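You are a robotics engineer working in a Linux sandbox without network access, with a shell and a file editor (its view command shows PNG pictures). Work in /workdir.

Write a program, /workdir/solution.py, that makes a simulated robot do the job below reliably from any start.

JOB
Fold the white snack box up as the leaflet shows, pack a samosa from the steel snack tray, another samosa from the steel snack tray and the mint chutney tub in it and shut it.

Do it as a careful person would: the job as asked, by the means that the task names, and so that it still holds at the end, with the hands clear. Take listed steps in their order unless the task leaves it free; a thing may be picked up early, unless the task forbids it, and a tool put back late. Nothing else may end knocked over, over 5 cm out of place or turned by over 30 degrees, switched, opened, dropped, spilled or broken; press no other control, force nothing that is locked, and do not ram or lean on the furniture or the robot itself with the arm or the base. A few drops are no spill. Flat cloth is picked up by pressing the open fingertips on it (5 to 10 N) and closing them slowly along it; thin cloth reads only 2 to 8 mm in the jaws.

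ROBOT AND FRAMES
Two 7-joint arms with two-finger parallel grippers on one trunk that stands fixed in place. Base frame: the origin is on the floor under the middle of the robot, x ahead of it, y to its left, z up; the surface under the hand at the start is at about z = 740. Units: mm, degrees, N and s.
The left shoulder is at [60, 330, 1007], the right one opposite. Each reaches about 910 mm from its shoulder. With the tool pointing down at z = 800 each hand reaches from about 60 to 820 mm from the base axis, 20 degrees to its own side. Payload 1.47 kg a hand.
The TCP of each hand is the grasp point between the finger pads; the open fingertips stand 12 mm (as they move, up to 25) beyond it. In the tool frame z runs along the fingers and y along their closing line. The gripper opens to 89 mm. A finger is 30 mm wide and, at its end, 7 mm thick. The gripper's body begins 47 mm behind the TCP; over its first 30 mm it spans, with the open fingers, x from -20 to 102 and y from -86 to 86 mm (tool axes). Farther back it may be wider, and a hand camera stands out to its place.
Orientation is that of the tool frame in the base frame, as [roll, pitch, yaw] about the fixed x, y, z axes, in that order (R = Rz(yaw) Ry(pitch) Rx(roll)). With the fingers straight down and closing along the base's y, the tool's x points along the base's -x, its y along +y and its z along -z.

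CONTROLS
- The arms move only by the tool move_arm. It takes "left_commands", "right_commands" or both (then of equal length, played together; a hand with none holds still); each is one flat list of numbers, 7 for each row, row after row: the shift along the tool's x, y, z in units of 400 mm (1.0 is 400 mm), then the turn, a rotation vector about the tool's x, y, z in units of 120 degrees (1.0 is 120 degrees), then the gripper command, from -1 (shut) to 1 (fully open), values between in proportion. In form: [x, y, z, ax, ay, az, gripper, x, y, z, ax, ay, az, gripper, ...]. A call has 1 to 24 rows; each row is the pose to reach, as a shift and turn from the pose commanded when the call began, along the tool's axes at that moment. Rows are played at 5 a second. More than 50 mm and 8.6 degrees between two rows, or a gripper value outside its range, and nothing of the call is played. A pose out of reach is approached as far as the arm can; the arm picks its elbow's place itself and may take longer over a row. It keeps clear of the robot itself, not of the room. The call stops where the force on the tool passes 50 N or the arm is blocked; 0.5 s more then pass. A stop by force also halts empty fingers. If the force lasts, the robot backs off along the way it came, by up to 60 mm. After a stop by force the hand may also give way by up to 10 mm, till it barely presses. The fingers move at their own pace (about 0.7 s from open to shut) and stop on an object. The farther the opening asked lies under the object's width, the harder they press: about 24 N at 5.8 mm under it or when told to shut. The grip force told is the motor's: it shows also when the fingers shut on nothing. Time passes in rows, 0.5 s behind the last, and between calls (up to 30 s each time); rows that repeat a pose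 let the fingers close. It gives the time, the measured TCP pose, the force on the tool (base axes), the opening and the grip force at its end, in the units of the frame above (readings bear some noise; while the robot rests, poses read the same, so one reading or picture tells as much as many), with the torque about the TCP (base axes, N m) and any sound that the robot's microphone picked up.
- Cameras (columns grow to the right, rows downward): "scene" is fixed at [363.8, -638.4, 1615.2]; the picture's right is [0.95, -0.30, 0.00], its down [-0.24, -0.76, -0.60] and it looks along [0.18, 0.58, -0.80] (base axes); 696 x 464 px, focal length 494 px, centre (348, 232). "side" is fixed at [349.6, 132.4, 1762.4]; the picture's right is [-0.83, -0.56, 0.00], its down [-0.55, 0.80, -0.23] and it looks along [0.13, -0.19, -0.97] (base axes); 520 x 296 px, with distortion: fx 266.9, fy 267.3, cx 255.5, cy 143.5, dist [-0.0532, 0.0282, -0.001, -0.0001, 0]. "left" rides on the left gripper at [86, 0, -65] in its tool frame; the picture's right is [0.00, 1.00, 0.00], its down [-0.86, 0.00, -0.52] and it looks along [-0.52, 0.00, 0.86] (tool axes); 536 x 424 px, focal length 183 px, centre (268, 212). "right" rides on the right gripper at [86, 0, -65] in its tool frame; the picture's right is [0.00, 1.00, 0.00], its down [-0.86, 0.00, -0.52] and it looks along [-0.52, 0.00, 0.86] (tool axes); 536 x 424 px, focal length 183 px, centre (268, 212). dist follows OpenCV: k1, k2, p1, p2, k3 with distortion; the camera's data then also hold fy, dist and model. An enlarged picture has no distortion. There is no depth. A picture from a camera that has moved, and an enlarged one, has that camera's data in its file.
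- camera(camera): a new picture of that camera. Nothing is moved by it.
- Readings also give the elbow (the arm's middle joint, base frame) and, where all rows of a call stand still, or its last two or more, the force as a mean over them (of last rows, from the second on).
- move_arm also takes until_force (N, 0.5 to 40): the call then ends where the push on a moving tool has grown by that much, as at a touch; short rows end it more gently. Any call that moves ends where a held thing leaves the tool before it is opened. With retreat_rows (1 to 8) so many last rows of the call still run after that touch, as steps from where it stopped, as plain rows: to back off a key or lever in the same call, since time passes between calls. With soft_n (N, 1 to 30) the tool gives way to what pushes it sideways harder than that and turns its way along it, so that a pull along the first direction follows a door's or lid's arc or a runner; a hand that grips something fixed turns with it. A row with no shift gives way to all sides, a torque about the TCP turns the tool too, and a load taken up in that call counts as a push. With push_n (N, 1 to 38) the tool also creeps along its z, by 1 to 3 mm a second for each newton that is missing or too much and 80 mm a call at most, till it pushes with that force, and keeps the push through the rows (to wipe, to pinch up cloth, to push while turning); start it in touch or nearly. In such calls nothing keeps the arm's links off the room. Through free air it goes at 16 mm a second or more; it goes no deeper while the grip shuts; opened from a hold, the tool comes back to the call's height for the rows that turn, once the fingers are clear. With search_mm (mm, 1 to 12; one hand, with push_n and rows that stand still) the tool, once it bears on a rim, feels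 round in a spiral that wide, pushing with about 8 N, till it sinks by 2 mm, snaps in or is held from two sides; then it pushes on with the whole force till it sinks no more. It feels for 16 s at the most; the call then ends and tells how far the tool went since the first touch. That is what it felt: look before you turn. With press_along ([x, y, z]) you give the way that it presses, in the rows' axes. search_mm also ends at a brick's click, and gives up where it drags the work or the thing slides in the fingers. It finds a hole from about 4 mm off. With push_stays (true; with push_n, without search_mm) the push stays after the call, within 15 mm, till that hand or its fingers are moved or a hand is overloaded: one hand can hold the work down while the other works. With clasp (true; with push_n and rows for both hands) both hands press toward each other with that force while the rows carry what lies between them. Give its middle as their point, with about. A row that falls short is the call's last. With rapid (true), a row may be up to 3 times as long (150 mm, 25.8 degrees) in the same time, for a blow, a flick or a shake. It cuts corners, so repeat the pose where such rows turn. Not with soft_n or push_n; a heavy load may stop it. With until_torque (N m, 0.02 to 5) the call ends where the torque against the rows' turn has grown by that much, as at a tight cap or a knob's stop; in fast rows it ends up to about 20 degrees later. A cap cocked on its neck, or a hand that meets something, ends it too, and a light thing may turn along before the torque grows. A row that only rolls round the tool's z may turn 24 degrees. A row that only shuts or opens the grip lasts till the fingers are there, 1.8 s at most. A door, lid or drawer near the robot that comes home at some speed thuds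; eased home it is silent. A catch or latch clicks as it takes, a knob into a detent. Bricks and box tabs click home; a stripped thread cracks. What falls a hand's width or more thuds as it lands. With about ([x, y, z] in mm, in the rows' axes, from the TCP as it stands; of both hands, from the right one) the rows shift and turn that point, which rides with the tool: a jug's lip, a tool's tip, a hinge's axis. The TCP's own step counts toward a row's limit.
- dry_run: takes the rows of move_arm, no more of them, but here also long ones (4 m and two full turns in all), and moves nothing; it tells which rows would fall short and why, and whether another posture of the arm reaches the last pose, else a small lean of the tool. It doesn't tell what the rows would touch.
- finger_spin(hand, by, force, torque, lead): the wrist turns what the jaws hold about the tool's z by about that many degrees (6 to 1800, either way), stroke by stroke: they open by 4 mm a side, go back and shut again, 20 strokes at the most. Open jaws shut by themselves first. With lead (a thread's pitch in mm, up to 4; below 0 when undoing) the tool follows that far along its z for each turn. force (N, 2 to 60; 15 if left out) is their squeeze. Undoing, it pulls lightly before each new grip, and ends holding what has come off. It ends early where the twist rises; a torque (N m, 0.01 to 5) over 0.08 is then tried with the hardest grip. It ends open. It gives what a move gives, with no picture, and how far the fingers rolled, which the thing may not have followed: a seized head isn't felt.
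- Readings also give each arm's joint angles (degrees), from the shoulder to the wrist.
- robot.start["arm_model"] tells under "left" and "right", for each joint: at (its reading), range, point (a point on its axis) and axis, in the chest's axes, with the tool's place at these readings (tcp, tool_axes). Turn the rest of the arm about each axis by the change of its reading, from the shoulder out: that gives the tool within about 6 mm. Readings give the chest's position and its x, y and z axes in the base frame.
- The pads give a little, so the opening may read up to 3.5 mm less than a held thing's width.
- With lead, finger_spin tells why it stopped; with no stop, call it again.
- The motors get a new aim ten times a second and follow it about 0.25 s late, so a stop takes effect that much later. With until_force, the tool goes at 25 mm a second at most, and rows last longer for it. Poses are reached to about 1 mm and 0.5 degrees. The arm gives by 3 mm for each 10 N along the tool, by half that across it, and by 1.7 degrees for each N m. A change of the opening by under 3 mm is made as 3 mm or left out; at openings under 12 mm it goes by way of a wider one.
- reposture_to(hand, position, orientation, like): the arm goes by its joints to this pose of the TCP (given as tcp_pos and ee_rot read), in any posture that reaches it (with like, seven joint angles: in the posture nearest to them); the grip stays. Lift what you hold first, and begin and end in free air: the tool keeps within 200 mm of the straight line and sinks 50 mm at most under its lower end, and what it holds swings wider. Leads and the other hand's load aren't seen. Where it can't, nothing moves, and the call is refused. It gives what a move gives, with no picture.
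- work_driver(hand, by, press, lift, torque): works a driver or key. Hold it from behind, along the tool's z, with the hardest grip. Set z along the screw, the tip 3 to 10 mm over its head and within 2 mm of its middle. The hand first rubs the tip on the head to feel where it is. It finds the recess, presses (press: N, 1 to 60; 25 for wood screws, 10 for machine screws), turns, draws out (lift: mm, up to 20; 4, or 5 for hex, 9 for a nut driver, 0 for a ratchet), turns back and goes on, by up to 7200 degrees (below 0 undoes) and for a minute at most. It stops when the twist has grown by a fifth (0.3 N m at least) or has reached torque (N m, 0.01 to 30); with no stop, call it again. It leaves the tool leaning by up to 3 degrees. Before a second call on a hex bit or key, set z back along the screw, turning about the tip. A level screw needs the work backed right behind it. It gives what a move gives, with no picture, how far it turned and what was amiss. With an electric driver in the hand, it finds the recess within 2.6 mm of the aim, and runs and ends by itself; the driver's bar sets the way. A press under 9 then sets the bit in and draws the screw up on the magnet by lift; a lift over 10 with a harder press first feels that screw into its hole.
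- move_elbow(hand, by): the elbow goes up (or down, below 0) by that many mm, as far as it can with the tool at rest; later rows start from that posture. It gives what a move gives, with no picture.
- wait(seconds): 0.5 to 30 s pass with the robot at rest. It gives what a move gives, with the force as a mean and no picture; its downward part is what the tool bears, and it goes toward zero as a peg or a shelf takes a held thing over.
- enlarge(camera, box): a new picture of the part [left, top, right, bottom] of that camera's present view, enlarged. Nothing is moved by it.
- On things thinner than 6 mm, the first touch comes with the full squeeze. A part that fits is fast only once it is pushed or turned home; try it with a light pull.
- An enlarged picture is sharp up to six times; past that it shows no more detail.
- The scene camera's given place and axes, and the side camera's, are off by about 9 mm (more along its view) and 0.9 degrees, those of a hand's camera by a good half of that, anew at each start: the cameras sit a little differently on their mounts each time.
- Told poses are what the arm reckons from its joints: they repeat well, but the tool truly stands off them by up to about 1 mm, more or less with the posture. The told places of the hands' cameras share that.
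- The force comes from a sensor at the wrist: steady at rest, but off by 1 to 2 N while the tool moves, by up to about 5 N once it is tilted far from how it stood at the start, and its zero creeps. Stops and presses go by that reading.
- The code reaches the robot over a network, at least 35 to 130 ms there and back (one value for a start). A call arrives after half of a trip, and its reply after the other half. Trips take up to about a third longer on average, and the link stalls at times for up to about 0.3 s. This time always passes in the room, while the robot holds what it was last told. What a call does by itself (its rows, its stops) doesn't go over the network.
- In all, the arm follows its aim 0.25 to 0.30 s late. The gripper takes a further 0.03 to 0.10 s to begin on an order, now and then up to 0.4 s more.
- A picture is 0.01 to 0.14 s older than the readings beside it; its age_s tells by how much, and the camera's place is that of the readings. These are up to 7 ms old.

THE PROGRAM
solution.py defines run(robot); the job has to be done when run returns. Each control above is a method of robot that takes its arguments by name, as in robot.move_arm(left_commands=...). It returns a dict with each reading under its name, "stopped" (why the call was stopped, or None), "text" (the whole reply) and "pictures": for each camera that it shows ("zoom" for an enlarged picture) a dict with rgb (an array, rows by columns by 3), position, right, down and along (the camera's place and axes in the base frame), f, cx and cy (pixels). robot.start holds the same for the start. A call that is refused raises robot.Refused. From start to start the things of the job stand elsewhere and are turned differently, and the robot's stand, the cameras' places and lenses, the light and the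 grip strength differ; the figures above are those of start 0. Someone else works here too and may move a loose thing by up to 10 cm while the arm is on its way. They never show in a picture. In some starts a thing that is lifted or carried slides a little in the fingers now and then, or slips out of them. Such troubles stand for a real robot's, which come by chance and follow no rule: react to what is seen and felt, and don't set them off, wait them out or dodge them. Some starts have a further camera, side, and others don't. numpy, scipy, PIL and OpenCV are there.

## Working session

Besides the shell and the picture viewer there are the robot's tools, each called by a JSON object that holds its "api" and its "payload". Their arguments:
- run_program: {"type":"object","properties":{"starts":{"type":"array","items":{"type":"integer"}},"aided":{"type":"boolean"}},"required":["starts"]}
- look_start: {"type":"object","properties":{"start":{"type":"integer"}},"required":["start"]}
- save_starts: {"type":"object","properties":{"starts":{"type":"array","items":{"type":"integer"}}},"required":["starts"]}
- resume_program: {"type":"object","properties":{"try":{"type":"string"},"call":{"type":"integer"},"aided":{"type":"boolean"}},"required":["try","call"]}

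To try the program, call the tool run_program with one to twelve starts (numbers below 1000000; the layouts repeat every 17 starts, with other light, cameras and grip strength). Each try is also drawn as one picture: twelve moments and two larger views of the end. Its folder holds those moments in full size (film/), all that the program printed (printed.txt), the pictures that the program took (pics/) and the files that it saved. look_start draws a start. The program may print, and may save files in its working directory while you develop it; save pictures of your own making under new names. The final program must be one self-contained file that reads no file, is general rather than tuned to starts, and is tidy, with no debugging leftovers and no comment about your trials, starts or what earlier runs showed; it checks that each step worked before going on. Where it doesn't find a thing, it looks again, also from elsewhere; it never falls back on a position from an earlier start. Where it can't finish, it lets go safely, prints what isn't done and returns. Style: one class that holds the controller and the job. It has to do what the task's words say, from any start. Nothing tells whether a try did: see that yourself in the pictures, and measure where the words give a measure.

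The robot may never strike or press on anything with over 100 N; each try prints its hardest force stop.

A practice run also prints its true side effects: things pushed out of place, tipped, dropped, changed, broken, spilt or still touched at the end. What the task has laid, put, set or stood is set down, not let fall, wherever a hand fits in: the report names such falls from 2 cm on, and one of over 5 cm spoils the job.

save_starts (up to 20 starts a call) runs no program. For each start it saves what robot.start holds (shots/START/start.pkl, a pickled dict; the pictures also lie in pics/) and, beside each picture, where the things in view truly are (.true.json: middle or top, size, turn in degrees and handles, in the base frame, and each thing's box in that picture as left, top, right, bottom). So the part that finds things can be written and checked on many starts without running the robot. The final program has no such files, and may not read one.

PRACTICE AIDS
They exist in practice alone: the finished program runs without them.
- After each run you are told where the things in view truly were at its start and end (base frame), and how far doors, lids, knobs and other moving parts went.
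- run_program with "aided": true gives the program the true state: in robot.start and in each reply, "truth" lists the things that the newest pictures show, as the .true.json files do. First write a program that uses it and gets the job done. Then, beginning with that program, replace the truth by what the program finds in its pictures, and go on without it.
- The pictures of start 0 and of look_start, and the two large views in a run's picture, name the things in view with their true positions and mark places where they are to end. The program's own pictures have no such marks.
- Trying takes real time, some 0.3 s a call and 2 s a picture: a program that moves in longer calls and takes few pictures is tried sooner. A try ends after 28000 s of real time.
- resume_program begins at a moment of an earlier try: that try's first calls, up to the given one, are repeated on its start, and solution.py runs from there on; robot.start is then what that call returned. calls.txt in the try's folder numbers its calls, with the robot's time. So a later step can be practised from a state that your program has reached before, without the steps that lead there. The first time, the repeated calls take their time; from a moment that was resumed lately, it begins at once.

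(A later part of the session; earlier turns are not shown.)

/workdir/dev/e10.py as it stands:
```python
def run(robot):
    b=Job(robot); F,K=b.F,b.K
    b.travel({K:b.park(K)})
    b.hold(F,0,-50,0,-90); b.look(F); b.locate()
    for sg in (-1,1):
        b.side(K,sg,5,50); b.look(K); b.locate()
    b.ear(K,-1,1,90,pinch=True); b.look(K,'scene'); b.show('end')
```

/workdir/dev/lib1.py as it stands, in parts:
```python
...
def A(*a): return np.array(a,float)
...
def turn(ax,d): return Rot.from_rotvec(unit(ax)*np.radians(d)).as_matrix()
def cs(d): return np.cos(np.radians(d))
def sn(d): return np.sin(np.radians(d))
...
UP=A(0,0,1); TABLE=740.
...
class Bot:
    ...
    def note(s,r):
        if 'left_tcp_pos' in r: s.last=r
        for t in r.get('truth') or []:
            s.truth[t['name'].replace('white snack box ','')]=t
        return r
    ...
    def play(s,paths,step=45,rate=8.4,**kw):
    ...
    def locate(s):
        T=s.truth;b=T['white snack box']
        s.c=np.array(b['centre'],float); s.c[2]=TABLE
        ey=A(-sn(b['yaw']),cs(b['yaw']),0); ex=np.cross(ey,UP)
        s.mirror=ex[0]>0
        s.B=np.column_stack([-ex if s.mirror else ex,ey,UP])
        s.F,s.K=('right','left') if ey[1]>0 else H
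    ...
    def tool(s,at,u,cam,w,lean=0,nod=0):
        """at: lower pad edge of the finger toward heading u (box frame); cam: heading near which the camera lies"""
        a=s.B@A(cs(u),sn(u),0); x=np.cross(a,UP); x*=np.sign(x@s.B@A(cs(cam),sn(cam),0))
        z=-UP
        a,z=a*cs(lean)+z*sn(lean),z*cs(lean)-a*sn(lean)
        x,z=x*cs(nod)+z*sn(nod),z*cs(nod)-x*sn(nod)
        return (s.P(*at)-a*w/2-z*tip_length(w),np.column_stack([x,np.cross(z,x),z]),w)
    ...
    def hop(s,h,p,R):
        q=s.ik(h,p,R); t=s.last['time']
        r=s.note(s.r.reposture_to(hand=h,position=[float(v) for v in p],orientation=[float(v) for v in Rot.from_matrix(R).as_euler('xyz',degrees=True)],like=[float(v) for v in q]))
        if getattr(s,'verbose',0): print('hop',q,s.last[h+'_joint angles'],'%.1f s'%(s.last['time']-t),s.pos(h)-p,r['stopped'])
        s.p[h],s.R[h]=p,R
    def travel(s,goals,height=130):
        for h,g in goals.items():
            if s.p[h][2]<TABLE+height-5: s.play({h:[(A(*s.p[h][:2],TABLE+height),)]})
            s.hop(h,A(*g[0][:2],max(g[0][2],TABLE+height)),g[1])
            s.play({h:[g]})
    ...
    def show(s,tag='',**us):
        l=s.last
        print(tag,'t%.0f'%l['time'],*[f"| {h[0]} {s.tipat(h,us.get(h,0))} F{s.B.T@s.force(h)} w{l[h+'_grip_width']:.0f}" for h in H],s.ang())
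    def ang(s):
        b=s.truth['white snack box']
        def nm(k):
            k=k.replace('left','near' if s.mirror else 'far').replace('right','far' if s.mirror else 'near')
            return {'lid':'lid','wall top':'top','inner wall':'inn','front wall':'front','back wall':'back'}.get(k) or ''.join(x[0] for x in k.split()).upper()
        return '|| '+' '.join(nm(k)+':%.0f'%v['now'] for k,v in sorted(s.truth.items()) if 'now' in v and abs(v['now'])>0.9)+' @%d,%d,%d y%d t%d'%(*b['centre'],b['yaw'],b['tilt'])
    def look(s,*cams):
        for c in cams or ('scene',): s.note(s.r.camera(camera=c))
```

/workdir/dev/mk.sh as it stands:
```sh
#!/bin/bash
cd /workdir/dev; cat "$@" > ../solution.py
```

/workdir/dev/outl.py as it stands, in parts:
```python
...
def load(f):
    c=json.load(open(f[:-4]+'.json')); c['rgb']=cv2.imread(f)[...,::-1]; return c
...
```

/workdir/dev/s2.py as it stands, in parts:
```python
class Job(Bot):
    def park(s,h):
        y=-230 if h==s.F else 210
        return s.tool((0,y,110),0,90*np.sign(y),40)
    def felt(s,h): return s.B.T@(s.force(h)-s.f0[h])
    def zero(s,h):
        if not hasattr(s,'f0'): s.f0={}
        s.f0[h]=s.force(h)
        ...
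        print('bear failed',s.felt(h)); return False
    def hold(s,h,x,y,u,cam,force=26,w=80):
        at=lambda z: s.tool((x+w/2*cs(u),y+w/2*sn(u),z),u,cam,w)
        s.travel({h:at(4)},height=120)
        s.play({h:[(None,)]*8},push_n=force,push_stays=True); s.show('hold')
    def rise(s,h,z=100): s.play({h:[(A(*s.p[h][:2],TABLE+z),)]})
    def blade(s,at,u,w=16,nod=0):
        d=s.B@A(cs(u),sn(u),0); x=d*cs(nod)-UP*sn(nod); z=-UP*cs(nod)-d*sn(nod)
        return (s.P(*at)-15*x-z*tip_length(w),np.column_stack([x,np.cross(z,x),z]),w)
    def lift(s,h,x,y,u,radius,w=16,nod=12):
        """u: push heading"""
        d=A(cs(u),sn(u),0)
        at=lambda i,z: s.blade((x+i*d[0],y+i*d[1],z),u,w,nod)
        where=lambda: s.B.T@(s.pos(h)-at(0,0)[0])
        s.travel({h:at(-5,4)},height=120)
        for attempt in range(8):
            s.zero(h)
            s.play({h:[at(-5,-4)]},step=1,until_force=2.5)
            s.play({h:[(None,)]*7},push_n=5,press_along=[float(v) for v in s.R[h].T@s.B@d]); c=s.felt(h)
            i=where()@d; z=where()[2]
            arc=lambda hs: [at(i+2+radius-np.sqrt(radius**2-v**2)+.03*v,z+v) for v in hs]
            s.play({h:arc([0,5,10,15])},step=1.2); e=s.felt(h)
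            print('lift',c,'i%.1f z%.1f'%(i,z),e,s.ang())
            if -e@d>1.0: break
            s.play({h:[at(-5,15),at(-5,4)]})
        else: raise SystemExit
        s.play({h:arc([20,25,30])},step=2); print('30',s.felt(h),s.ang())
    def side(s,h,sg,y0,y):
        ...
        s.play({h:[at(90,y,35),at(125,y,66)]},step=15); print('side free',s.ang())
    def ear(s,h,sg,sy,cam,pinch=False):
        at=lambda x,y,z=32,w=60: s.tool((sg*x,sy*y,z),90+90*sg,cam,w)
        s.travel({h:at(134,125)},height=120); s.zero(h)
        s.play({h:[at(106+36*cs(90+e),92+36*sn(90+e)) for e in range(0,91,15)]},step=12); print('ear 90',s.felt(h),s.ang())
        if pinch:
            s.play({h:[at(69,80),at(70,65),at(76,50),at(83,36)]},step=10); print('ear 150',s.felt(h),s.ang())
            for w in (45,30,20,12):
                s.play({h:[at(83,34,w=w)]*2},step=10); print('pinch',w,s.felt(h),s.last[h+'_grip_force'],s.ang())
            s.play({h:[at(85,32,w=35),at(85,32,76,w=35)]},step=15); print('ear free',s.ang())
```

{"api": "run_program", "payload": {"starts": [8], "aided": true}}

```text
start 8: the program ran to its end; ended at 35 s after 13 calls; force stops 1, the hardest at 50 N; side effects: snack box is still touched; picture: runs/031_start8/film.png
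truly, at the start (base frame, mm): white snack box middle [407.0, -139.0, 741.0], turned 172.0 degrees; samosa middle [629.0, 284.0, 754.0], turned -180.0 degrees; white snack box inside top [407.0, -140.0, 742.0], turned 172.0 degrees; samosa middle [623.0, 200.0, 754.0], turned -130.0 degrees; mint chutney tub middle [605.0, 114.0, 756.0], turned 172.0 degrees; white snack box left side middle [530.0, -155.0, 741.0], turned to 0.0 degrees (shut 90.0, open 0.0); white snack box left back ear middle [516.0, -261.0, 741.0], turned to 0.0 degrees (shut 90.0, open 0.0); white snack box left front ear middle [544.0, -50.0, 741.0], turned to -0.0 degrees (shut 90.0, open 0.0); white snack box back wall middle [393.0, -245.0, 741.0], turned to -0.0 degrees (shut 90.0, open 0.0); white snack box left lid wing middle [492.0, -368.0, 741.0], turned to 0.0 degrees (shut 90.0, open 0.0); snack box leaflet middle [807.0, -105.0, 873.0], turned -90.0 degrees; white snack box front wall middle [422.0, -32.0, 741.0], turned to -0.0 degrees (shut 90.0, open 0.0); white snack box lid middle [379.0, -348.0, 741.0], turned to 0.0 degrees (shut 90.0, open 0.0); white snack box wall top middle [426.0, -2.0, 741.0], turned to -0.0 degrees (shut 90.0, open 0.0); steel snack tray middle [617.0, 203.0, 746.0], turned 172.0 degrees; white snack box inner wall middle [430.0, 28.0, 741.0], turned to -0.0 degrees (shut 90.0, open 0.0)
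truly, at the end (base frame, mm): white snack box middle [406.0, -142.0, 741.0], turned 171.0 degrees; samosa middle [629.0, 284.0, 754.0], turned -180.0 degrees; white snack box inside top [406.0, -143.0, 742.0], turned 171.0 degrees; samosa middle [623.0, 200.0, 754.0], turned -130.0 degrees; mint chutney tub middle [605.0, 114.0, 756.0], turned 172.0 degrees; white snack box front wall middle [422.0, -36.0, 741.0], turned to 0.1 degrees (shut 90.0, open 0.0); white snack box left side middle [527.0, -161.0, 749.0], turned to 16.1 degrees (shut 90.0, open 0.0); white snack box wall top middle [427.0, -6.0, 741.0], turned to -0.0 degrees (shut 90.0, open 0.0); white snack box left back ear middle [511.0, -266.0, 749.0], turned to 0.1 degrees (shut 90.0, open 0.0); white snack box inner wall middle [432.0, 24.0, 741.0], turned to -0.0 degrees (shut 90.0, open 0.0); white snack box left front ear middle [543.0, -56.0, 749.0], turned to -0.0 degrees (shut 90.0, open 0.0); white snack box right side middle [283.0, -123.0, 741.0], turned to 0.1 degrees (shut 90.0, open 0.0); white snack box right front ear middle [300.0, -18.0, 741.0], turned to 0.1 degrees (shut 90.0, open 0.0); white snack box back wall middle [389.0, -249.0, 741.0], turned to 0.0 degrees (shut 90.0, open 0.0); white snack box right back ear middle [267.0, -228.0, 741.0], turned to 0.2 degrees (shut 90.0, open 0.0); white snack box left lid wing middle [486.0, -373.0, 741.0], turned to 0.0 degrees (shut 90.0, open 0.0)
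truly, parts that move: white snack box left side turns from 90 (shut) to 0 (open) degrees: 0 at the start, 0 to 35.6 on the way, 16.1 at the end; white snack box left back ear turns from 90 (shut) to 0 (open) degrees: 0 at the start, 0 to 0.1 on the way, 0.1 at the end; white snack box left front ear turns from 90 (shut) to 0 (open) degrees: -0 at the start, -0 to -0 on the way, -0 at the end; white snack box back wall turns from 90 (shut) to 0 (open) degrees: -0 at the start, -0 to -0 on the way, 0 at the end; white snack box left lid wing turns from 90 (shut) to 0 (open) degrees: 0 at the start, 0 to 0 on the way, 0 at the end; white snack box front wall turns from 90 (shut) to 0 (open) degrees: -0 at the start, -0 to 0.1 on the way, 0.1 at the end; white snack box lid turns from 90 (shut) to 0 (open) degrees: 0 at the start, 0 to 0 on the way, -0 at the end; white snack box wall top turns from 90 (shut) to 0 (open) degrees: -0 at the start, -0 to -0 on the way, -0 at the end
hold t17 | l [ 39.6 -48.7   2.2] F[ 5.6 -7.7 25.9] w85 | r [  0.4 209.8 109.9] F[0.  0.  0.2] w40 ||  @408,-140,741 y172 t0
lift [-4.8 -0.4  0. ] i-0.0 z2.0 [-7.   1.7  0.1] || FS:18 @408,-141,741 y172 t0
30 [-5.3  2.6  1.8] || FS:36 @408,-141,741 y172 t0
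STOPPED stopped in row 6 (left hand): the force on the tool passed its limit at 50 N (the readings are from after the stop); the commanded pose is now the measured one
 t35 | l [ 38.5 -47.1   2.9] F[ 0.5 -0.5  3.3] w80 | r [-148.9   18.    37. ] F[ 0.5  0.3 -0.9] w16 || FS:16 @406,-142,741 y171 t0
```

```bash
cd /workdir; python3 -c "
from PIL import Image
im=Image.open('runs/031_start8/film.png'); print(im.size)
w,h=im.size
im.crop((0,int(h*0.55),w,h)).save('v/a.png')"
```

```text
(1280, 1000)
```

View /workdir/v/a.png

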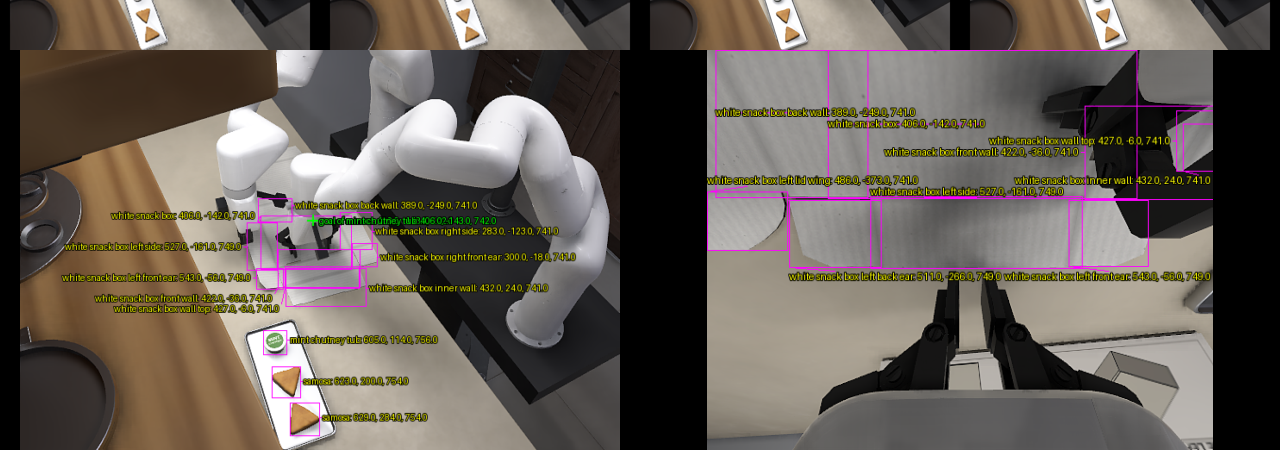

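```bash
cd /workdir; cat > dev/e11.py <<'E'
def run(robot):
    b=Job(robot); import cv2
    def down(h): return turn(UP,h)@np.diag([1.,-1,-1])
    b.hop('right',A(430,-200,900),down(20)); b.play({'right':[(None,None,16)]*4})
    # left camera looks level at the right hand
    def level(h):
        a=A(cs(h),sn(h),0); al=turn(np.cross(a,UP),-31)
        z=a*cs(31)+UP*sn(31); x=UP*cs(31)-a*sn(31)
        z=a*cs(59)-UP*sn(59); x=a*sn(59)+UP*cs(59)
        return np.column_stack([-x,np.cross(z,-x),z])
    b.hop('left',A(430,200,1000),level(-90)); b.look('left','side','scene')
    r=robot.enlarge(camera='side',box=[200,90,400,250])
    b.hop('right',A(430,-200,900),down(90)); b.look('left')
    r=robot.enlarge(camera='side',box=[200,90,400,250])
    b.hop('right',A(430,-200,900),down(0)); b.play({'right':[(None,None,86)]*4}); b.look('left')
E
sh dev/mk.sh lib1.py s2.py e11.py
```

```text
(no output)
```

{"api": "run_program", "payload": {"starts": [0], "aided": true}}

```text
start 0: the program ran to its end; ended at 18 s after 13 calls; force stops 0; side effects: none; picture: runs/032_start0/film.png
truly, at the start (base frame, mm): white snack box middle [499.0, -129.0, 741.0], turned -158.0 degrees; samosa middle [565.0, 157.0, 756.0], turned 92.0 degrees; white snack box inside top [499.0, -130.0, 742.0], turned -158.0 degrees; samosa middle [617.0, 91.0, 756.0], turned 42.0 degrees; mint chutney tub middle [520.0, 233.0, 757.0], turned 34.0 degrees; white snack box right side middle [384.0, -175.0, 741.0], turned to 0.0 degrees (shut 90.0, open 0.0); white snack box right back ear middle [424.0, -274.0, 741.0], turned to -0.0 degrees (shut 90.0, open 0.0); white snack box back wall middle [539.0, -229.0, 741.0], turned to -0.0 degrees (shut 90.0, open 0.0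); white snack box right front ear middle [345.0, -76.0, 741.0], turned to 0.0 degrees (shut 90.0, open 0.0); white snack box front wall middle [459.0, -29.0, 741.0], turned to 0.0 degrees (shut 90.0, open 0.0); white snack box wall top middle [448.0, -1.0, 741.0], turned to 0.0 degrees (shut 90.0, open 0.0); white snack box inner wall middle [437.0, 27.0, 741.0], turned to 0.0 degrees (shut 90.0, open 0.0); white snack box left side middle [614.0, -83.0, 741.0], turned to -0.2 degrees (shut 90.0, open 0.0); white snack box right lid wing middle [473.0, -372.0, 741.0], turned to 0.0 degrees (shut 90.0, open 0.0); white snack box lid middle [577.0, -326.0, 741.0], turned to -0.0 degrees (shut 90.0, open 0.0); steel snack tray middle [571.0, 159.0, 747.0], turned 34.0 degrees
truly, at the end (base frame, mm): white snack box middle [499.0, -129.0, 741.0], turned -158.0 degrees; samosa middle [565.0, 157.0, 756.0], turned 92.0 degrees; white snack box inside top [499.0, -130.0, 742.0], turned -158.0 degrees; samosa middle [617.0, 91.0, 756.0], turned 42.0 degrees; mint chutney tub middle [520.0, 233.0, 757.0], turned 34.0 degrees; white snack box right side middle [384.0, -175.0, 741.0], turned to 0.0 degrees (shut 90.0, open 0.0); white snack box right back ear middle [424.0, -274.0, 741.0], turned to -0.0 degrees (shut 90.0, open 0.0); white snack box back wall middle [539.0, -229.0, 741.0], turned to -0.0 degrees (shut 90.0, open 0.0); white snack box right front ear middle [345.0, -76.0, 741.0], turned to 0.0 degrees (shut 90.0, open 0.0); white snack box front wall middle [459.0, -29.0, 741.0], turned to 0.0 degrees (shut 90.0, open 0.0); white snack box right lid wing middle [473.0, -372.0, 741.0], turned to 0.0 degrees (shut 90.0, open 0.0); white snack box lid middle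 [577.0, -326.0, 741.0], turned to -0.0 degrees (shut 90.0, open 0.0); white snack box wall top middle [448.0, -1.0, 741.0], turned to 0.0 degrees (shut 90.0, open 0.0); white snack box left side middle [614.0, -83.0, 741.0], turned to -0.2 degrees (shut 90.0, open 0.0); white snack box left back ear middle [653.0, -182.0, 741.0], turned to 0.0 degrees (shut 90.0, open 0.0); white snack box inner wall middle [437.0, 27.0, 741.0], turned to 0.0 degrees (shut 90.0, open 0.0)
truly, parts that move: white snack box right side turns from 90 (shut) to 0 (open) degrees: 0 at the start, 0 to 0 on the way, 0 at the end; white snack box right back ear turns from 90 (shut) to 0 (open) degrees: -0 at the start, -0 to -0 on the way, -0 at the end; white snack box back wall turns from 90 (shut) to 0 (open) degrees: -0 at the start, -0 to -0 on the way, -0 at the end; white snack box right front ear turns from 90 (shut) to 0 (open) degrees: 0 at the start, 0 to 0 on the way, 0 at the end; white snack box front wall turns from 90 (shut) to 0 (open) degrees: 0 at the start, 0 to 0 on the way, 0 at the end; white snack box wall top turns from 90 (shut) to 0 (open) degrees: 0 at the start, 0 to 0 on the way, 0 at the end; white snack box inner wall turns from 90 (shut) to 0 (open) degrees: 0 at the start, 0 to 0 on the way, 0 at the end; white snack box left side turns from 90 (shut) to 0 (open) degrees: -0.2 at the start, -0.2 to -0.2 on the way, -0.2 at the end
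```

```bash
cd /workdir; ls runs/032*/pics/*.png; cat > dev/ortho.py <<'E'
import sys,json,cv2,numpy as np
def rect(f,o,ex,ey,nx,ny,s=1.2):
    c=json.load(open(f[:-4]+'.json')); im=cv2.imread(f)
    X,Y=np.meshgrid(np.arange(-nx,nx,1/s),np.arange(ny[1],ny[0],-1/s))
    P=np.array(o)+X[...,None]*np.array(ex)+Y[...,None]*np.array(ey)-np.array(c['position'])
    z=P@np.array(c['along']); u=c['cx']+c['f']*(P@np.array(c['right']))/z; v=c['cy']+c.get('fy',c['f'])*(P@np.array(c['down']))/z
    out=cv2.remap(im,u.astype('f4'),v.astype('f4'),cv2.INTER_CUBIC)
    for x in range(-nx//50*50,nx,50): cv2.line(out,(int((x+nx)*s),0),(int((x+nx)*s),9999),(0,200,0) if x else (0,0,255),1)
    for y in range(ny[0]//50*50,ny[1],50): cv2.line(out,(0,int((ny[1]-y)*s)),(9999,int((ny[1]-y)*s)),(0,200,0) if y else (0,0,255),1)
    return out
if __name__=='__main__':
    import glob
    L=sorted(glob.glob('runs/032*/pics/*left.png'))[-3:]
    a=[rect(f,(430,-200,900),(-1,0,0),(0,0,1),175,(-50,350)) for f in L]
    Z=sorted(glob.glob('runs/032*/pics/*zoom*.png'))
    b=[rect(f,(430,-200,1150),(-1,0,0),(0,-1,0),175,(-200,200)) for f in Z]; b.append(b[0]*0)
    cv2.imwrite('v/a.png',np.vstack([np.hstack(a),np.hstack(b)]))
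E
python3 dev/ortho.py
```

```text
runs/032_start0/pics/000_left.png
runs/032_start0/pics/000_right.png
runs/032_start0/pics/000_scene.png
runs/032_start0/pics/000_side.png
runs/032_start0/pics/006_left.png
runs/032_start0/pics/007_side.png
runs/032_start0/pics/008_scene.png
runs/032_start0/pics/009_zoom.png
runs/032_start0/pics/011_left.png
runs/032_start0/pics/012_zoom.png
runs/032_start0/pics/016_left.png
```

View /workdir/v/a.png

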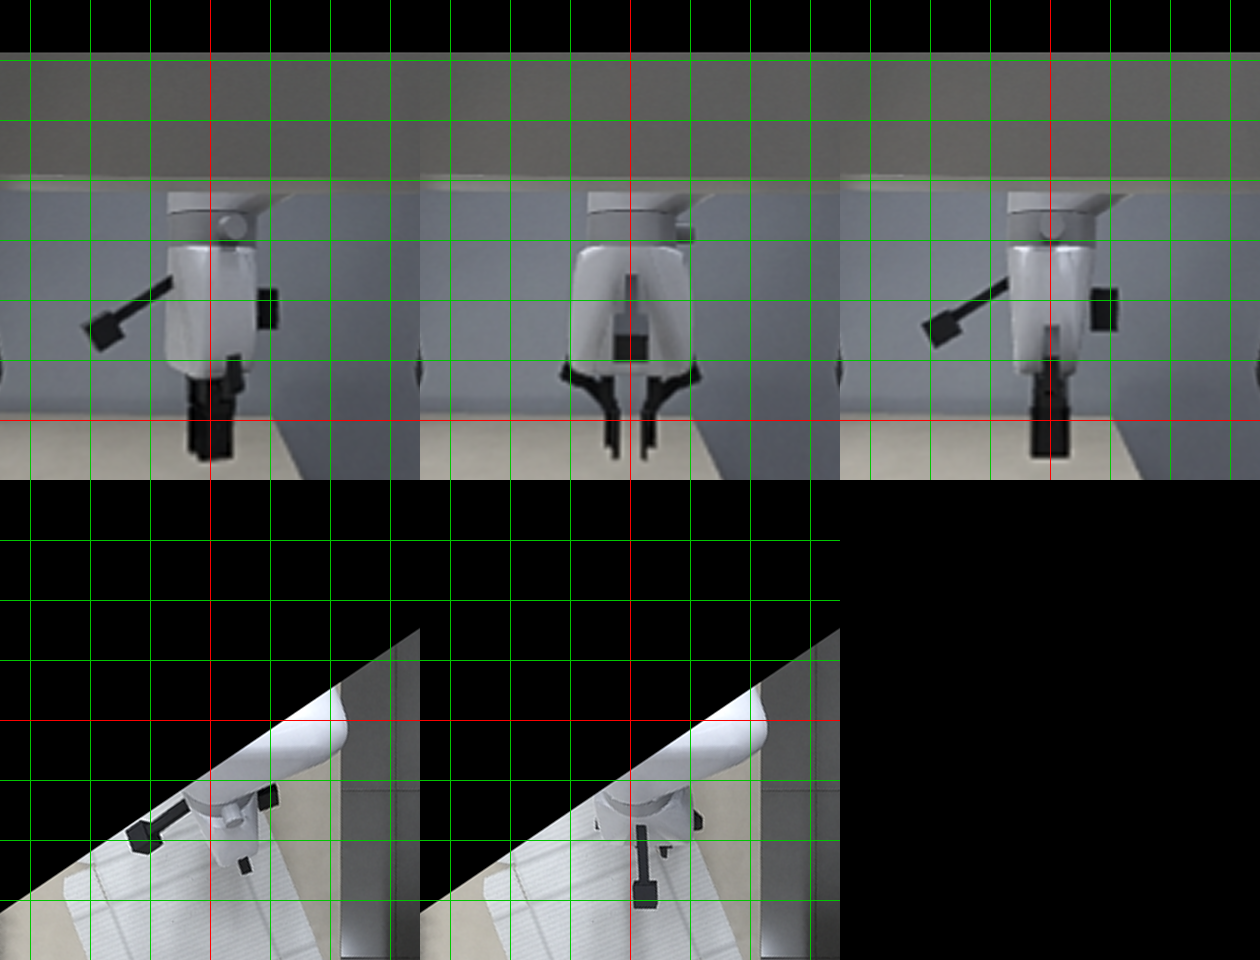

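```bash
cd /workdir; python3 - <<'E'
s=open('dev/s2.py').read()
a=s.index("        s.play({h:arc([20,25,30])}"); b=s.index("    def ear(s")
s=s[:a]+'''        s.play({h:arc([20,25,29])},step=2); print('30',s.felt(h),s.ang())
        s.play({h:[at(-2,27),at(-4,10)]},step=8)
        return i
    def side(s,h,sg,y0,y):
        u=90+90*sg
        i=s.lift(h,sg*152,y0,u,56)
        at=lambda x,y,z: s.blade((sg*x,y,z),u)
        s.play({h:[at(154,y0+15,2)]},step=8)
        s.play({h:[at(96-i-1+56*cs(a),y0+15,56*sn(a)-12) for a in range(15,51,5)]},step=3); print('50',s.felt(h),s.ang())
        s.play({h:[at(112,y,29),at(70,y,27)]},step=7); print('side top',s.felt(h),s.ang())
        s.play({h:[at(90,y,35),at(125,y,66)]},step=15); print('side free',s.ang())
'''+s[b:]
open('dev/s2.py','w').write(s)
E
sh dev/mk.sh lib1.py s2.py e10.py
```

```text
(no output)
```

{"api": "run_program", "payload": {"starts": [8], "aided": true}}

```text
start 8: the program ran to its end; ended at 97 s after 47 calls; force stops 0; side effects: snack box is still touched; picture: runs/033_start8/film.png
truly, at the start (base frame, mm): white snack box middle [407.0, -139.0, 741.0], turned 172.0 degrees; samosa middle [629.0, 284.0, 754.0], turned -180.0 degrees; white snack box inside top [407.0, -140.0, 742.0], turned 172.0 degrees; samosa middle [623.0, 200.0, 754.0], turned -130.0 degrees; mint chutney tub middle [605.0, 114.0, 756.0], turned 172.0 degrees; white snack box left side middle [530.0, -155.0, 741.0], turned to 0.0 degrees (shut 90.0, open 0.0); white snack box left back ear middle [516.0, -261.0, 741.0], turned to 0.0 degrees (shut 90.0, open 0.0); white snack box left front ear middle [544.0, -50.0, 741.0], turned to -0.0 degrees (shut 90.0, open 0.0); white snack box back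 wall middle [393.0, -245.0, 741.0], turned to -0.0 degrees (shut 90.0, open 0.0); white snack box left lid wing middle [492.0, -368.0, 741.0], turned to 0.0 degrees (shut 90.0, open 0.0); snack box leaflet middle [807.0, -105.0, 873.0], turned -90.0 degrees; white snack box front wall middle [422.0, -32.0, 741.0], turned to -0.0 degrees (shut 90.0, open 0.0); white snack box lid middle [379.0, -348.0, 741.0], turned to 0.0 degrees (shut 90.0, open 0.0); white snack box wall top middle [426.0, -2.0, 741.0], turned to -0.0 degrees (shut 90.0, open 0.0); steel snack tray middle [617.0, 203.0, 746.0], turned 172.0 degrees; white snack box inner wall middle [430.0, 28.0, 741.0], turned to -0.0 degrees (shut 90.0, open 0.0)
truly, at the end (base frame, mm): white snack box middle [413.0, -144.0, 741.0], turned 173.0 degrees; samosa middle [629.0, 284.0, 754.0], turned -180.0 degrees; white snack box inside top [413.0, -145.0, 742.0], turned 173.0 degrees; samosa middle [623.0, 200.0, 754.0], turned -130.0 degrees; mint chutney tub middle [605.0, 114.0, 756.0], turned 172.0 degrees; white snack box front wall middle [427.0, -37.0, 741.0], turned to 0.0 degrees (shut 90.0, open 0.0); white snack box left back ear middle [484.0, -229.0, 778.0], turned to 94.8 degrees (shut 90.0, open 0.0); white snack box left side middle [520.0, -158.0, 767.0], turned to 65.6 degrees (shut 90.0, open 0.0); white snack box wall top middle [431.0, -7.0, 741.0], turned to -0.0 degrees (shut 90.0, open 0.0); white snack box inner wall middle [435.0, 22.0, 741.0], turned to -0.0 degrees (shut 90.0, open 0.0); white snack box left front ear middle [534.0, -53.0, 766.0], turned to 0.0 degrees (shut 90.0, open 0.0); white snack box right side middle [290.0, -128.0, 742.0], turned to 3.0 degrees (shut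 90.0, open 0.0); white snack box right front ear middle [305.0, -23.0, 742.0], turned to 0.1 degrees (shut 90.0, open 0.0); white snack box back wall middle [399.0, -251.0, 741.0], turned to 0.0 degrees (shut 90.0, open 0.0); white snack box right back ear middle [277.0, -234.0, 742.0], turned to 0.1 degrees (shut 90.0, open 0.0); white snack box left lid wing middle [499.0, -373.0, 741.0], turned to 0.0 degrees (shut 90.0, open 0.0)
truly, parts that move: white snack box left side turns from 90 (shut) to 0 (open) degrees: 0 at the start, 0 to 133.6 on the way, 65.6 at the end; white snack box left back ear turns from 90 (shut) to 0 (open) degrees: 0 at the start, 0 to 172 on the way, 94.8 at the end; white snack box left front ear turns from 90 (shut) to 0 (open) degrees: -0 at the start, -0 to -0 on the way, 0 at the end; white snack box back wall turns from 90 (shut) to 0 (open) degrees: -0 at the start, -0 to 0.1 on the way, 0 at the end; white snack box left lid wing turns from 90 (shut) to 0 (open) degrees: 0 at the start, 0 to 0 on the way, 0 at the end; white snack box front wall turns from 90 (shut) to 0 (open) degrees: -0 at the start, -0 to -0 on the way, 0 at the end; white snack box lid turns from 90 (shut) to 0 (open) degrees: 0 at the start, -0.1 to 0 on the way, -0.1 at the end; white snack box wall top turns from 90 (shut) to 0 (open) degrees: -0 at the start, -0 to -0 on the way, -0 at the end
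hold t17 | l [ 39.6 -48.7   2.2] F[ 5.6 -7.7 25.9] w85 | r [  0.4 209.8 109.9] F[0.  0.  0.2] w40 ||  @408,-140,741 y172 t0
lift [-4.8 -0.4  0. ] i-0.0 z2.0 [-7.1  1.6  0.1] || FS:18 @408,-141,741 y172 t0
30 [-5.9  2.3  2. ] || FS:35 @408,-141,741 y172 t0
50 [-5.2  0.9  3.6] || FS:52 @408,-141,741 y172 t0
side top [-7.2  0.9  1.1] || FS:134 @408,-142,741 y172 t0
side free || FS:133 @408,-142,741 y172 t0
lift [ 4.6 -0.1  1.6] i1.1 z0.6 [-0.4 -0.1  0.2] || FS:76 @410,-143,741 y172 t0
lift [ 5.1 -0.2  1.2] i2.8 z0.4 [ 5.3 -0.7 -1. ] || FS:76 NS:14 @412,-144,741 y172 t0
30 [-0.2 -0.  -0.1] || FS:76 @412,-144,741 y172 t0
50 [0.1 0.3 0.1] || FS:76 NS:3 @413,-144,741 y173 t0
side top [0.1 0.2 0.5] || FS:76 NS:3 @413,-144,741 y173 t0
side free || FS:76 NS:3 @413,-144,741 y173 t0
ear 90 [-0.   1.1  0. ] || FBE:95 FS:90 NS:3 @413,-144,741 y173 t0
ear 150 [0.2 0.4 0.3] || FBE:157 FS:70 NS:3 @413,-144,741 y173 t0
pinch 45 [0.4 0.  0.1] 0.2 || FBE:156 FS:67 NS:3 @413,-144,741 y173 t0
pinch 30 [-0.   0.3  0.1] 0.4 || FBE:159 FS:74 NS:3 @413,-144,741 y173 t0
pinch 20 [ 0.  -0.2 -0.3] 0.8 || FBE:164 FS:84 NS:3 @413,-144,741 y173 t0
pinch 12 [-1.2  0.2 -0.2] 1.8 || FBE:172 FS:94 NS:3 @413,-144,741 y173 t0
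ear free || FBE:96 FS:66 NS:3 @413,-144,741 y173 t0
end t97 | l [ 42.5 -49.2   0.5] F[ 1.8 -1.5 25.2] w85 | r [-84.8  31.9  76.8] F[-0.1  0.4 -0.2] w35 || FBE:95 FS:66 NS:3 @413,-144,741 y173 t0
```

```bash
cd /workdir; cat > dev/e11.py <<'E'
def run(robot):
    b=Job(robot); h='right'; b.look(h,'scene'); b.locate(); b.w['left']=80
    at=lambda x,z: b.blade((-x,20,z),0)
    b.travel({h:at(135,70)}); b.play({h:[at(135,27)]}); b.look(h)
    def a(): return b.truth['left side']['now']
    for x,t in ((80,0),(80,5),(80,15),(80,30),(80,30),(96,0)):
        b.play({h:[at(x,27)]},step=10); top=a()
        if t: b.note(robot.wait(seconds=t))
        b.play({h:[at(135,27)]},step=15); r=a(); b.note(robot.wait(seconds=3)); print('held',top,t,'->',r,a(),b.ang())
    b.note(robot.wait(seconds=30)); print(a())
    at2=lambda x,z: b.blade((-x-30,-5,z),0)
    b.play({h:[at(135,80),at2(85-30,80),at2(85-30,40)]}); print(a())
    for x in (90,100,110):
        b.play({h:[at2(x,38)]},step=8); top=a()
        b.play({h:[at2(55,38)]},step=15); print('reverse',top,a())
E
sh dev/mk.sh lib1.py s2.py e11.py
```

```text
(no output)
```

{"api": "resume_program", "payload": {"try": "033_start8", "call": 47, "aided": true}}

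```text
start 8: the program ran to its end; ended at 262 s after 31 calls; force stops 0; side effects: snack box is still touched; picture: runs/034_start8/film.png
truly, at the start (base frame, mm): white snack box middle [407.0, -139.0, 741.0], turned 172.0 degrees; samosa middle [629.0, 284.0, 754.0], turned -180.0 degrees; white snack box inside top [407.0, -140.0, 742.0], turned 172.0 degrees; samosa middle [623.0, 200.0, 754.0], turned -130.0 degrees; mint chutney tub middle [605.0, 114.0, 756.0], turned 172.0 degrees; white snack box left side middle [530.0, -155.0, 741.0], turned to 0.0 degrees (shut 90.0, open 0.0); white snack box left back ear middle [516.0, -261.0, 741.0], turned to 0.0 degrees (shut 90.0, open 0.0); white snack box left front ear middle [544.0, -50.0, 741.0], turned to -0.0 degrees (shut 90.0, open 0.0); white snack box back wall middle [393.0, -245.0, 741.0], turned to -0.0 degrees (shut 90.0, open 0.0); white snack box left lid wing middle [492.0, -368.0, 741.0], turned to 0.0 degrees (shut 90.0, open 0.0); snack box leaflet middle [807.0, -105.0, 873.0], turned -90.0 degrees; white snack box front wall middle [422.0, -32.0, 741.0], turned to -0.0 degrees (shut 90.0, open 0.0); white snack box lid middle [379.0, -348.0, 741.0], turned to 0.0 degrees (shut 90.0, open 0.0); white snack box wall top middle [426.0, -2.0, 741.0], turned to -0.0 degrees (shut 90.0, open 0.0); steel snack tray middle [617.0, 203.0, 746.0], turned 172.0 degrees; white snack box inner wall middle [430.0, 28.0, 741.0], turned to -0.0 degrees (shut 90.0, open 0.0)
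truly, at the end (base frame, mm): white snack box middle [398.0, -140.0, 741.0], turned 169.0 degrees; samosa middle [629.0, 284.0, 754.0], turned -180.0 degrees; white snack box inside top [397.0, -142.0, 742.0], turned 169.0 degrees; samosa middle [623.0, 200.0, 754.0], turned -130.0 degrees; mint chutney tub middle [605.0, 114.0, 756.0], turned 172.0 degrees; white snack box front wall middle [418.0, -35.0, 741.0], turned to 0.0 degrees (shut 90.0, open 0.0); white snack box left side middle [498.0, -160.0, 768.0], turned to 76.5 degrees (shut 90.0, open 0.0); white snack box wall top middle [424.0, -5.0, 741.0], turned to -0.0 degrees (shut 90.0, open 0.0); white snack box left front ear middle [519.0, -56.0, 768.0], turned to 0.0 degrees (shut 90.0, open 0.0); white snack box inner wall middle [430.0, 24.0, 741.0], turned to -0.0 degrees (shut 90.0, open 0.0); white snack box left back ear middle [456.0, -228.0, 775.0], turned to 94.2 degrees (shut 90.0, open 0.0); white snack box right side middle [276.0, -117.0, 742.0], turned to 2.9 degrees (shut 90.0, open 0.0); white snack box right front ear middle [297.0, -12.0, 742.0], turned to 0.0 degrees (shut 90.0, open 0.0); white snack box back wall middle [377.0, -246.0, 741.0], turned to 0.0 degrees (shut 90.0, open 0.0); white snack box right back ear middle [256.0, -221.0, 742.0], turned to 0.0 degrees (shut 90.0, open 0.0); white snack box left lid wing middle [469.0, -374.0, 741.0], turned to 0.0 degrees (shut 90.0, open 0.0)
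truly, parts that move: white snack box left side turns from 90 (shut) to 0 (open) degrees: 0 at the start, 0 to 133.6 on the way, 76.5 at the end; white snack box left back ear turns from 90 (shut) to 0 (open) degrees: 0 at the start, 0 to 172 on the way, 94.2 at the end; white snack box left front ear turns from 90 (shut) to 0 (open) degrees: -0 at the start, -0 to -0 on the way, 0 at the end; white snack box back wall turns from 90 (shut) to 0 (open) degrees: -0 at the start, -0 to 0.1 on the way, 0 at the end; white snack box left lid wing turns from 90 (shut) to 0 (open) degrees: 0 at the start, 0 to 0 on the way, 0 at the end; white snack box front wall turns from 90 (shut) to 0 (open) degrees: -0 at the start, -0 to 0.1 on the way, 0 at the end; white snack box lid turns from 90 (shut) to 0 (open) degrees: 0 at the start, -0.1 to 0 on the way, -0.1 at the end; white snack box wall top turns from 90 (shut) to 0 (open) degrees: -0 at the start, -0 to -0 on the way, -0 at the end
held 91.5 0 -> 76.6 76.6 || FBE:94 FS:77 NS:3 @404,-144,741 y170 t0
held 91.5 5 -> 76.6 76.6 || FBE:94 FS:77 NS:3 @398,-141,741 y169 t0
held 91.5 15 -> 76.6 76.6 || FBE:94 FS:77 NS:3 @398,-141,741 y169 t0
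held 91.5 30 -> 76.6 76.6 || FBE:94 FS:77 NS:3 @398,-141,741 y169 t0
held 91.5 30 -> 76.6 76.6 || FBE:94 FS:77 NS:3 @398,-141,741 y169 t0
held 76.6 0 -> 76.6 76.6 || FBE:94 FS:77 NS:3 @398,-141,741 y169 t0
76.5
SHORT right 40.9 mm 0.2 deg [16.2, 13.3, 4.9, 121.9, -1.5, 44.7, -151.0] ['right hand out of reach, approached as far as the arm can: row 4 (row 4: the arm would meet the other arm; short by 7.0 mm and 0.0 degrees)']
```

```bash
cd /workdir; python3 - <<'E'
s=open('dev/s2.py').read()
a=s.index("    def hold(s"); b=s.index("    def rise(s")
s=s[:a]+'''    def hold(s,h,x,y,u,cam,force=24,w=56):
        at=lambda z: s.tool((x+w/2*cs(u),y+w/2*sn(u),z),u,cam,w)
        s.travel({h:at(4)},height=120); s.zero(h)
        s.play({h:[(None,)]*8},push_n=force,push_stays=True,soft_n=1.5); s.show('hold')
'''+s[b:]
s=s.replace("at(96-i-1+56*cs(a),y0+15,56*sn(a)-12) for a in range(15,51,5)","at(96-i+.5+56*cs(a),y0+15,56*sn(a)-12) for a in range(15,61,5)")
s=s.replace("[at(112,y,29),at(70,y,27)]","[at(110,y,36),at(96,y,33),at(70,y,27)]")
open('dev/s2.py','w').write(s)
E
cat > dev/e10.py <<'E'
def run(robot):
    b=Job(robot); F,K=b.F,b.K
    b.travel({K:b.park(K)})
    b.hold(F,0,-50,0,-90); b.look(F); b.locate()
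    for sg in (1,-1):
        b.side(K,sg,5,50); b.look(K); b.locate(); b.show('side')
    h=K
    at=lambda x,z: b.blade((-x,50,z),0)
    def a(): return b.truth['left side']['now']
    b.play({h:[at(135,27)]})
    for x,t in ((71,0),(71,3),(71,10),(71,30),(71,30)):
        b.play({h:[at(x,27)]},step=10); top=a(); f=b.felt(h)
        if t: b.note(robot.wait(seconds=t))
        f2=b.felt(h)
        b.play({h:[at(125,27)]},step=6); r=a(); b.note(robot.wait(seconds=2)); print('held',top,t,f,f2,'->',r,a())
E
sh dev/mk.sh lib1.py s2.py e10.py
```

```text
(no output)
```

{"api": "run_program", "payload": {"starts": [8], "aided": true}}

```text
start 8: the program ran to its end; ended at 184 s after 51 calls; force stops 0; side effects: snack box is still touched; picture: runs/035_start8/film.png
truly, at the start (base frame, mm): white snack box middle [407.0, -139.0, 741.0], turned 172.0 degrees; samosa middle [629.0, 284.0, 754.0], turned -180.0 degrees; white snack box inside top [407.0, -140.0, 742.0], turned 172.0 degrees; samosa middle [623.0, 200.0, 754.0], turned -130.0 degrees; mint chutney tub middle [605.0, 114.0, 756.0], turned 172.0 degrees; white snack box left side middle [530.0, -155.0, 741.0], turned to 0.0 degrees (shut 90.0, open 0.0); white snack box left back ear middle [516.0, -261.0, 741.0], turned to 0.0 degrees (shut 90.0, open 0.0); white snack box left front ear middle [544.0, -50.0, 741.0], turned to -0.0 degrees (shut 90.0, open 0.0); white snack box back wall middle [393.0, -245.0, 741.0], turned to -0.0 degrees (shut 90.0, open 0.0); white snack box left lid wing middle [492.0, -368.0, 741.0], turned to 0.0 degrees (shut 90.0, open 0.0); snack box leaflet middle [807.0, -105.0, 873.0], turned -90.0 degrees; white snack box front wall middle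 [422.0, -32.0, 741.0], turned to -0.0 degrees (shut 90.0, open 0.0); white snack box lid middle [379.0, -348.0, 741.0], turned to 0.0 degrees (shut 90.0, open 0.0); white snack box wall top middle [426.0, -2.0, 741.0], turned to -0.0 degrees (shut 90.0, open 0.0); steel snack tray middle [617.0, 203.0, 746.0], turned 172.0 degrees; white snack box inner wall middle [430.0, 28.0, 741.0], turned to -0.0 degrees (shut 90.0, open 0.0)
truly, at the end (base frame, mm): white snack box middle [408.0, -140.0, 741.0], turned 172.0 degrees; samosa middle [629.0, 284.0, 754.0], turned -180.0 degrees; white snack box inside top [408.0, -141.0, 742.0], turned 172.0 degrees; samosa middle [623.0, 200.0, 754.0], turned -130.0 degrees; mint chutney tub middle [605.0, 114.0, 756.0], turned 172.0 degrees; white snack box front wall middle [423.0, -33.0, 741.0], turned to 0.0 degrees (shut 90.0, open 0.0); white snack box left side middle [507.0, -154.0, 769.0], turned to 82.4 degrees (shut 90.0, open 0.0); white snack box left back ear middle [494.0, -259.0, 768.0], turned to -1.3 degrees (shut 90.0, open 0.0); white snack box wall top middle [427.0, -3.0, 741.0], turned to -0.0 degrees (shut 90.0, open 0.0); white snack box left front ear middle [522.0, -48.0, 768.0], turned to -1.3 degrees (shut 90.0, open 0.0); white snack box right side middle [302.0, -126.0, 767.0], turned to 66.8 degrees (shut 90.0, open 0.0); white snack box inner wall middle [431.0, 26.0, 741.0], turned to -0.0 degrees (shut 90.0, open 0.0); white snack box right front ear middle [317.0, -20.0, 767.0], turned to 0.0 degrees (shut 90.0, open 0.0); white snack box back wall middle [394.0, -247.0, 741.0], turned to 0.0 degrees (shut 90.0, open 0.0); white snack box left lid wing middle [493.0, -369.0, 741.0], turned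 to 0.0 degrees (shut 90.0, open 0.0); white snack box right back ear middle [288.0, -232.0, 766.0], turned to 0.0 degrees (shut 90.0, open 0.0)
truly, parts that move: white snack box left side turns from 90 (shut) to 0 (open) degrees: 0 at the start, 0 to 138.4 on the way, 82.4 at the end; white snack box left back ear turns from 90 (shut) to 0 (open) degrees: 0 at the start, -2.2 to 0 on the way, -1.3 at the end; white snack box left front ear turns from 90 (shut) to 0 (open) degrees: -0 at the start, -2.2 to -0 on the way, -1.3 at the end; white snack box back wall turns from 90 (shut) to 0 (open) degrees: -0 at the start, -0 to -0 on the way, 0 at the end; white snack box left lid wing turns from 90 (shut) to 0 (open) degrees: 0 at the start, 0 to 0 on the way, 0 at the end; white snack box front wall turns from 90 (shut) to 0 (open) degrees: -0 at the start, -0 to -0 on the way, 0 at the end; white snack box lid turns from 90 (shut) to 0 (open) degrees: 0 at the start, 0 to 0 on the way, -0 at the end; white snack box wall top turns from 90 (shut) to 0 (open) degrees: -0 at the start, -0 to -0 on the way, -0 at the end
hold t17 | l [ 27.1 -49.    2.3] F[ 0.8 -1.4 23.4] w58 | r [  0.5 210.2 110.4] F[ 0.1 -0.1  0.1] w40 ||  @408,-139,741 y172 t0
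lift [ 4.8 -0.2  1.4] i0.4 z0.4 [ 6.4 -0.5 -0.2] || NS:14 @409,-140,741 y173 t0
30 [9.1 0.5 2.3] || NS:29 @409,-140,741 y173 t0
50 [ 4.1 -0.1  2.4] || NS:57 @410,-140,741 y173 t0
side top [2.  0.4 0.1] || NS:134 @410,-140,741 y173 t0
side free || NS:67 @410,-140,741 y173 t0
side t42 | l [ 28.2 -49.4   1.8] F[-0.4 -0.7 23.6] w58 | r [142.1  55.   65.5] F[ 0.1  0.  -0.1] w16 || NS:67 @410,-140,741 y173 t0
lift [-4.6 -0.2  0. ] i0.3 z2.0 [-6.3  1.3 -0.3] || FS:17 NS:67 @410,-140,741 y173 t0
30 [-5.9  1.6  1.5] || FS:34 NS:67 @409,-140,741 y173 t0
50 [-3.3  0.2  2.4] || FS:59 NS:67 @409,-140,741 y173 t0
side top [-3.2  1.3  1. ] || FS:138 NS:67 @409,-140,741 y173 t0
side free || FFE:-1 FS:69 NS:67 @409,-140,741 y173 t0
side t73 | l [ 28.3 -49.6   1.7] F[ 0.1 -0.7 23.8] w59 | r [-138.7   40.6   64.7] F[ 0.2 -0.1  0.1] w16 || FFE:-1 FS:69 NS:67 @409,-140,741 y173 t0
held 138.2 0 [-3.3  0.6  1.1] [-3.3  0.6  1.1] -> 72.8 72.7
held 138.1 3 [-3.   0.2  0.9] [-2.1 -1.2  1.6] -> 80.1 80.1
held 137.9 10 [-2.5  0.1  0.7] [-1.8 -0.4  1.4] -> 82.1 82.1
held 137.9 30 [-2.7  0.6  0.7] [-1.4  0.5  1.2] -> 82.4 82.4
held 137.9 30 [-2.5  0.5  0.6] [-1.2  0.5  1.7] -> 82.4 82.4
```

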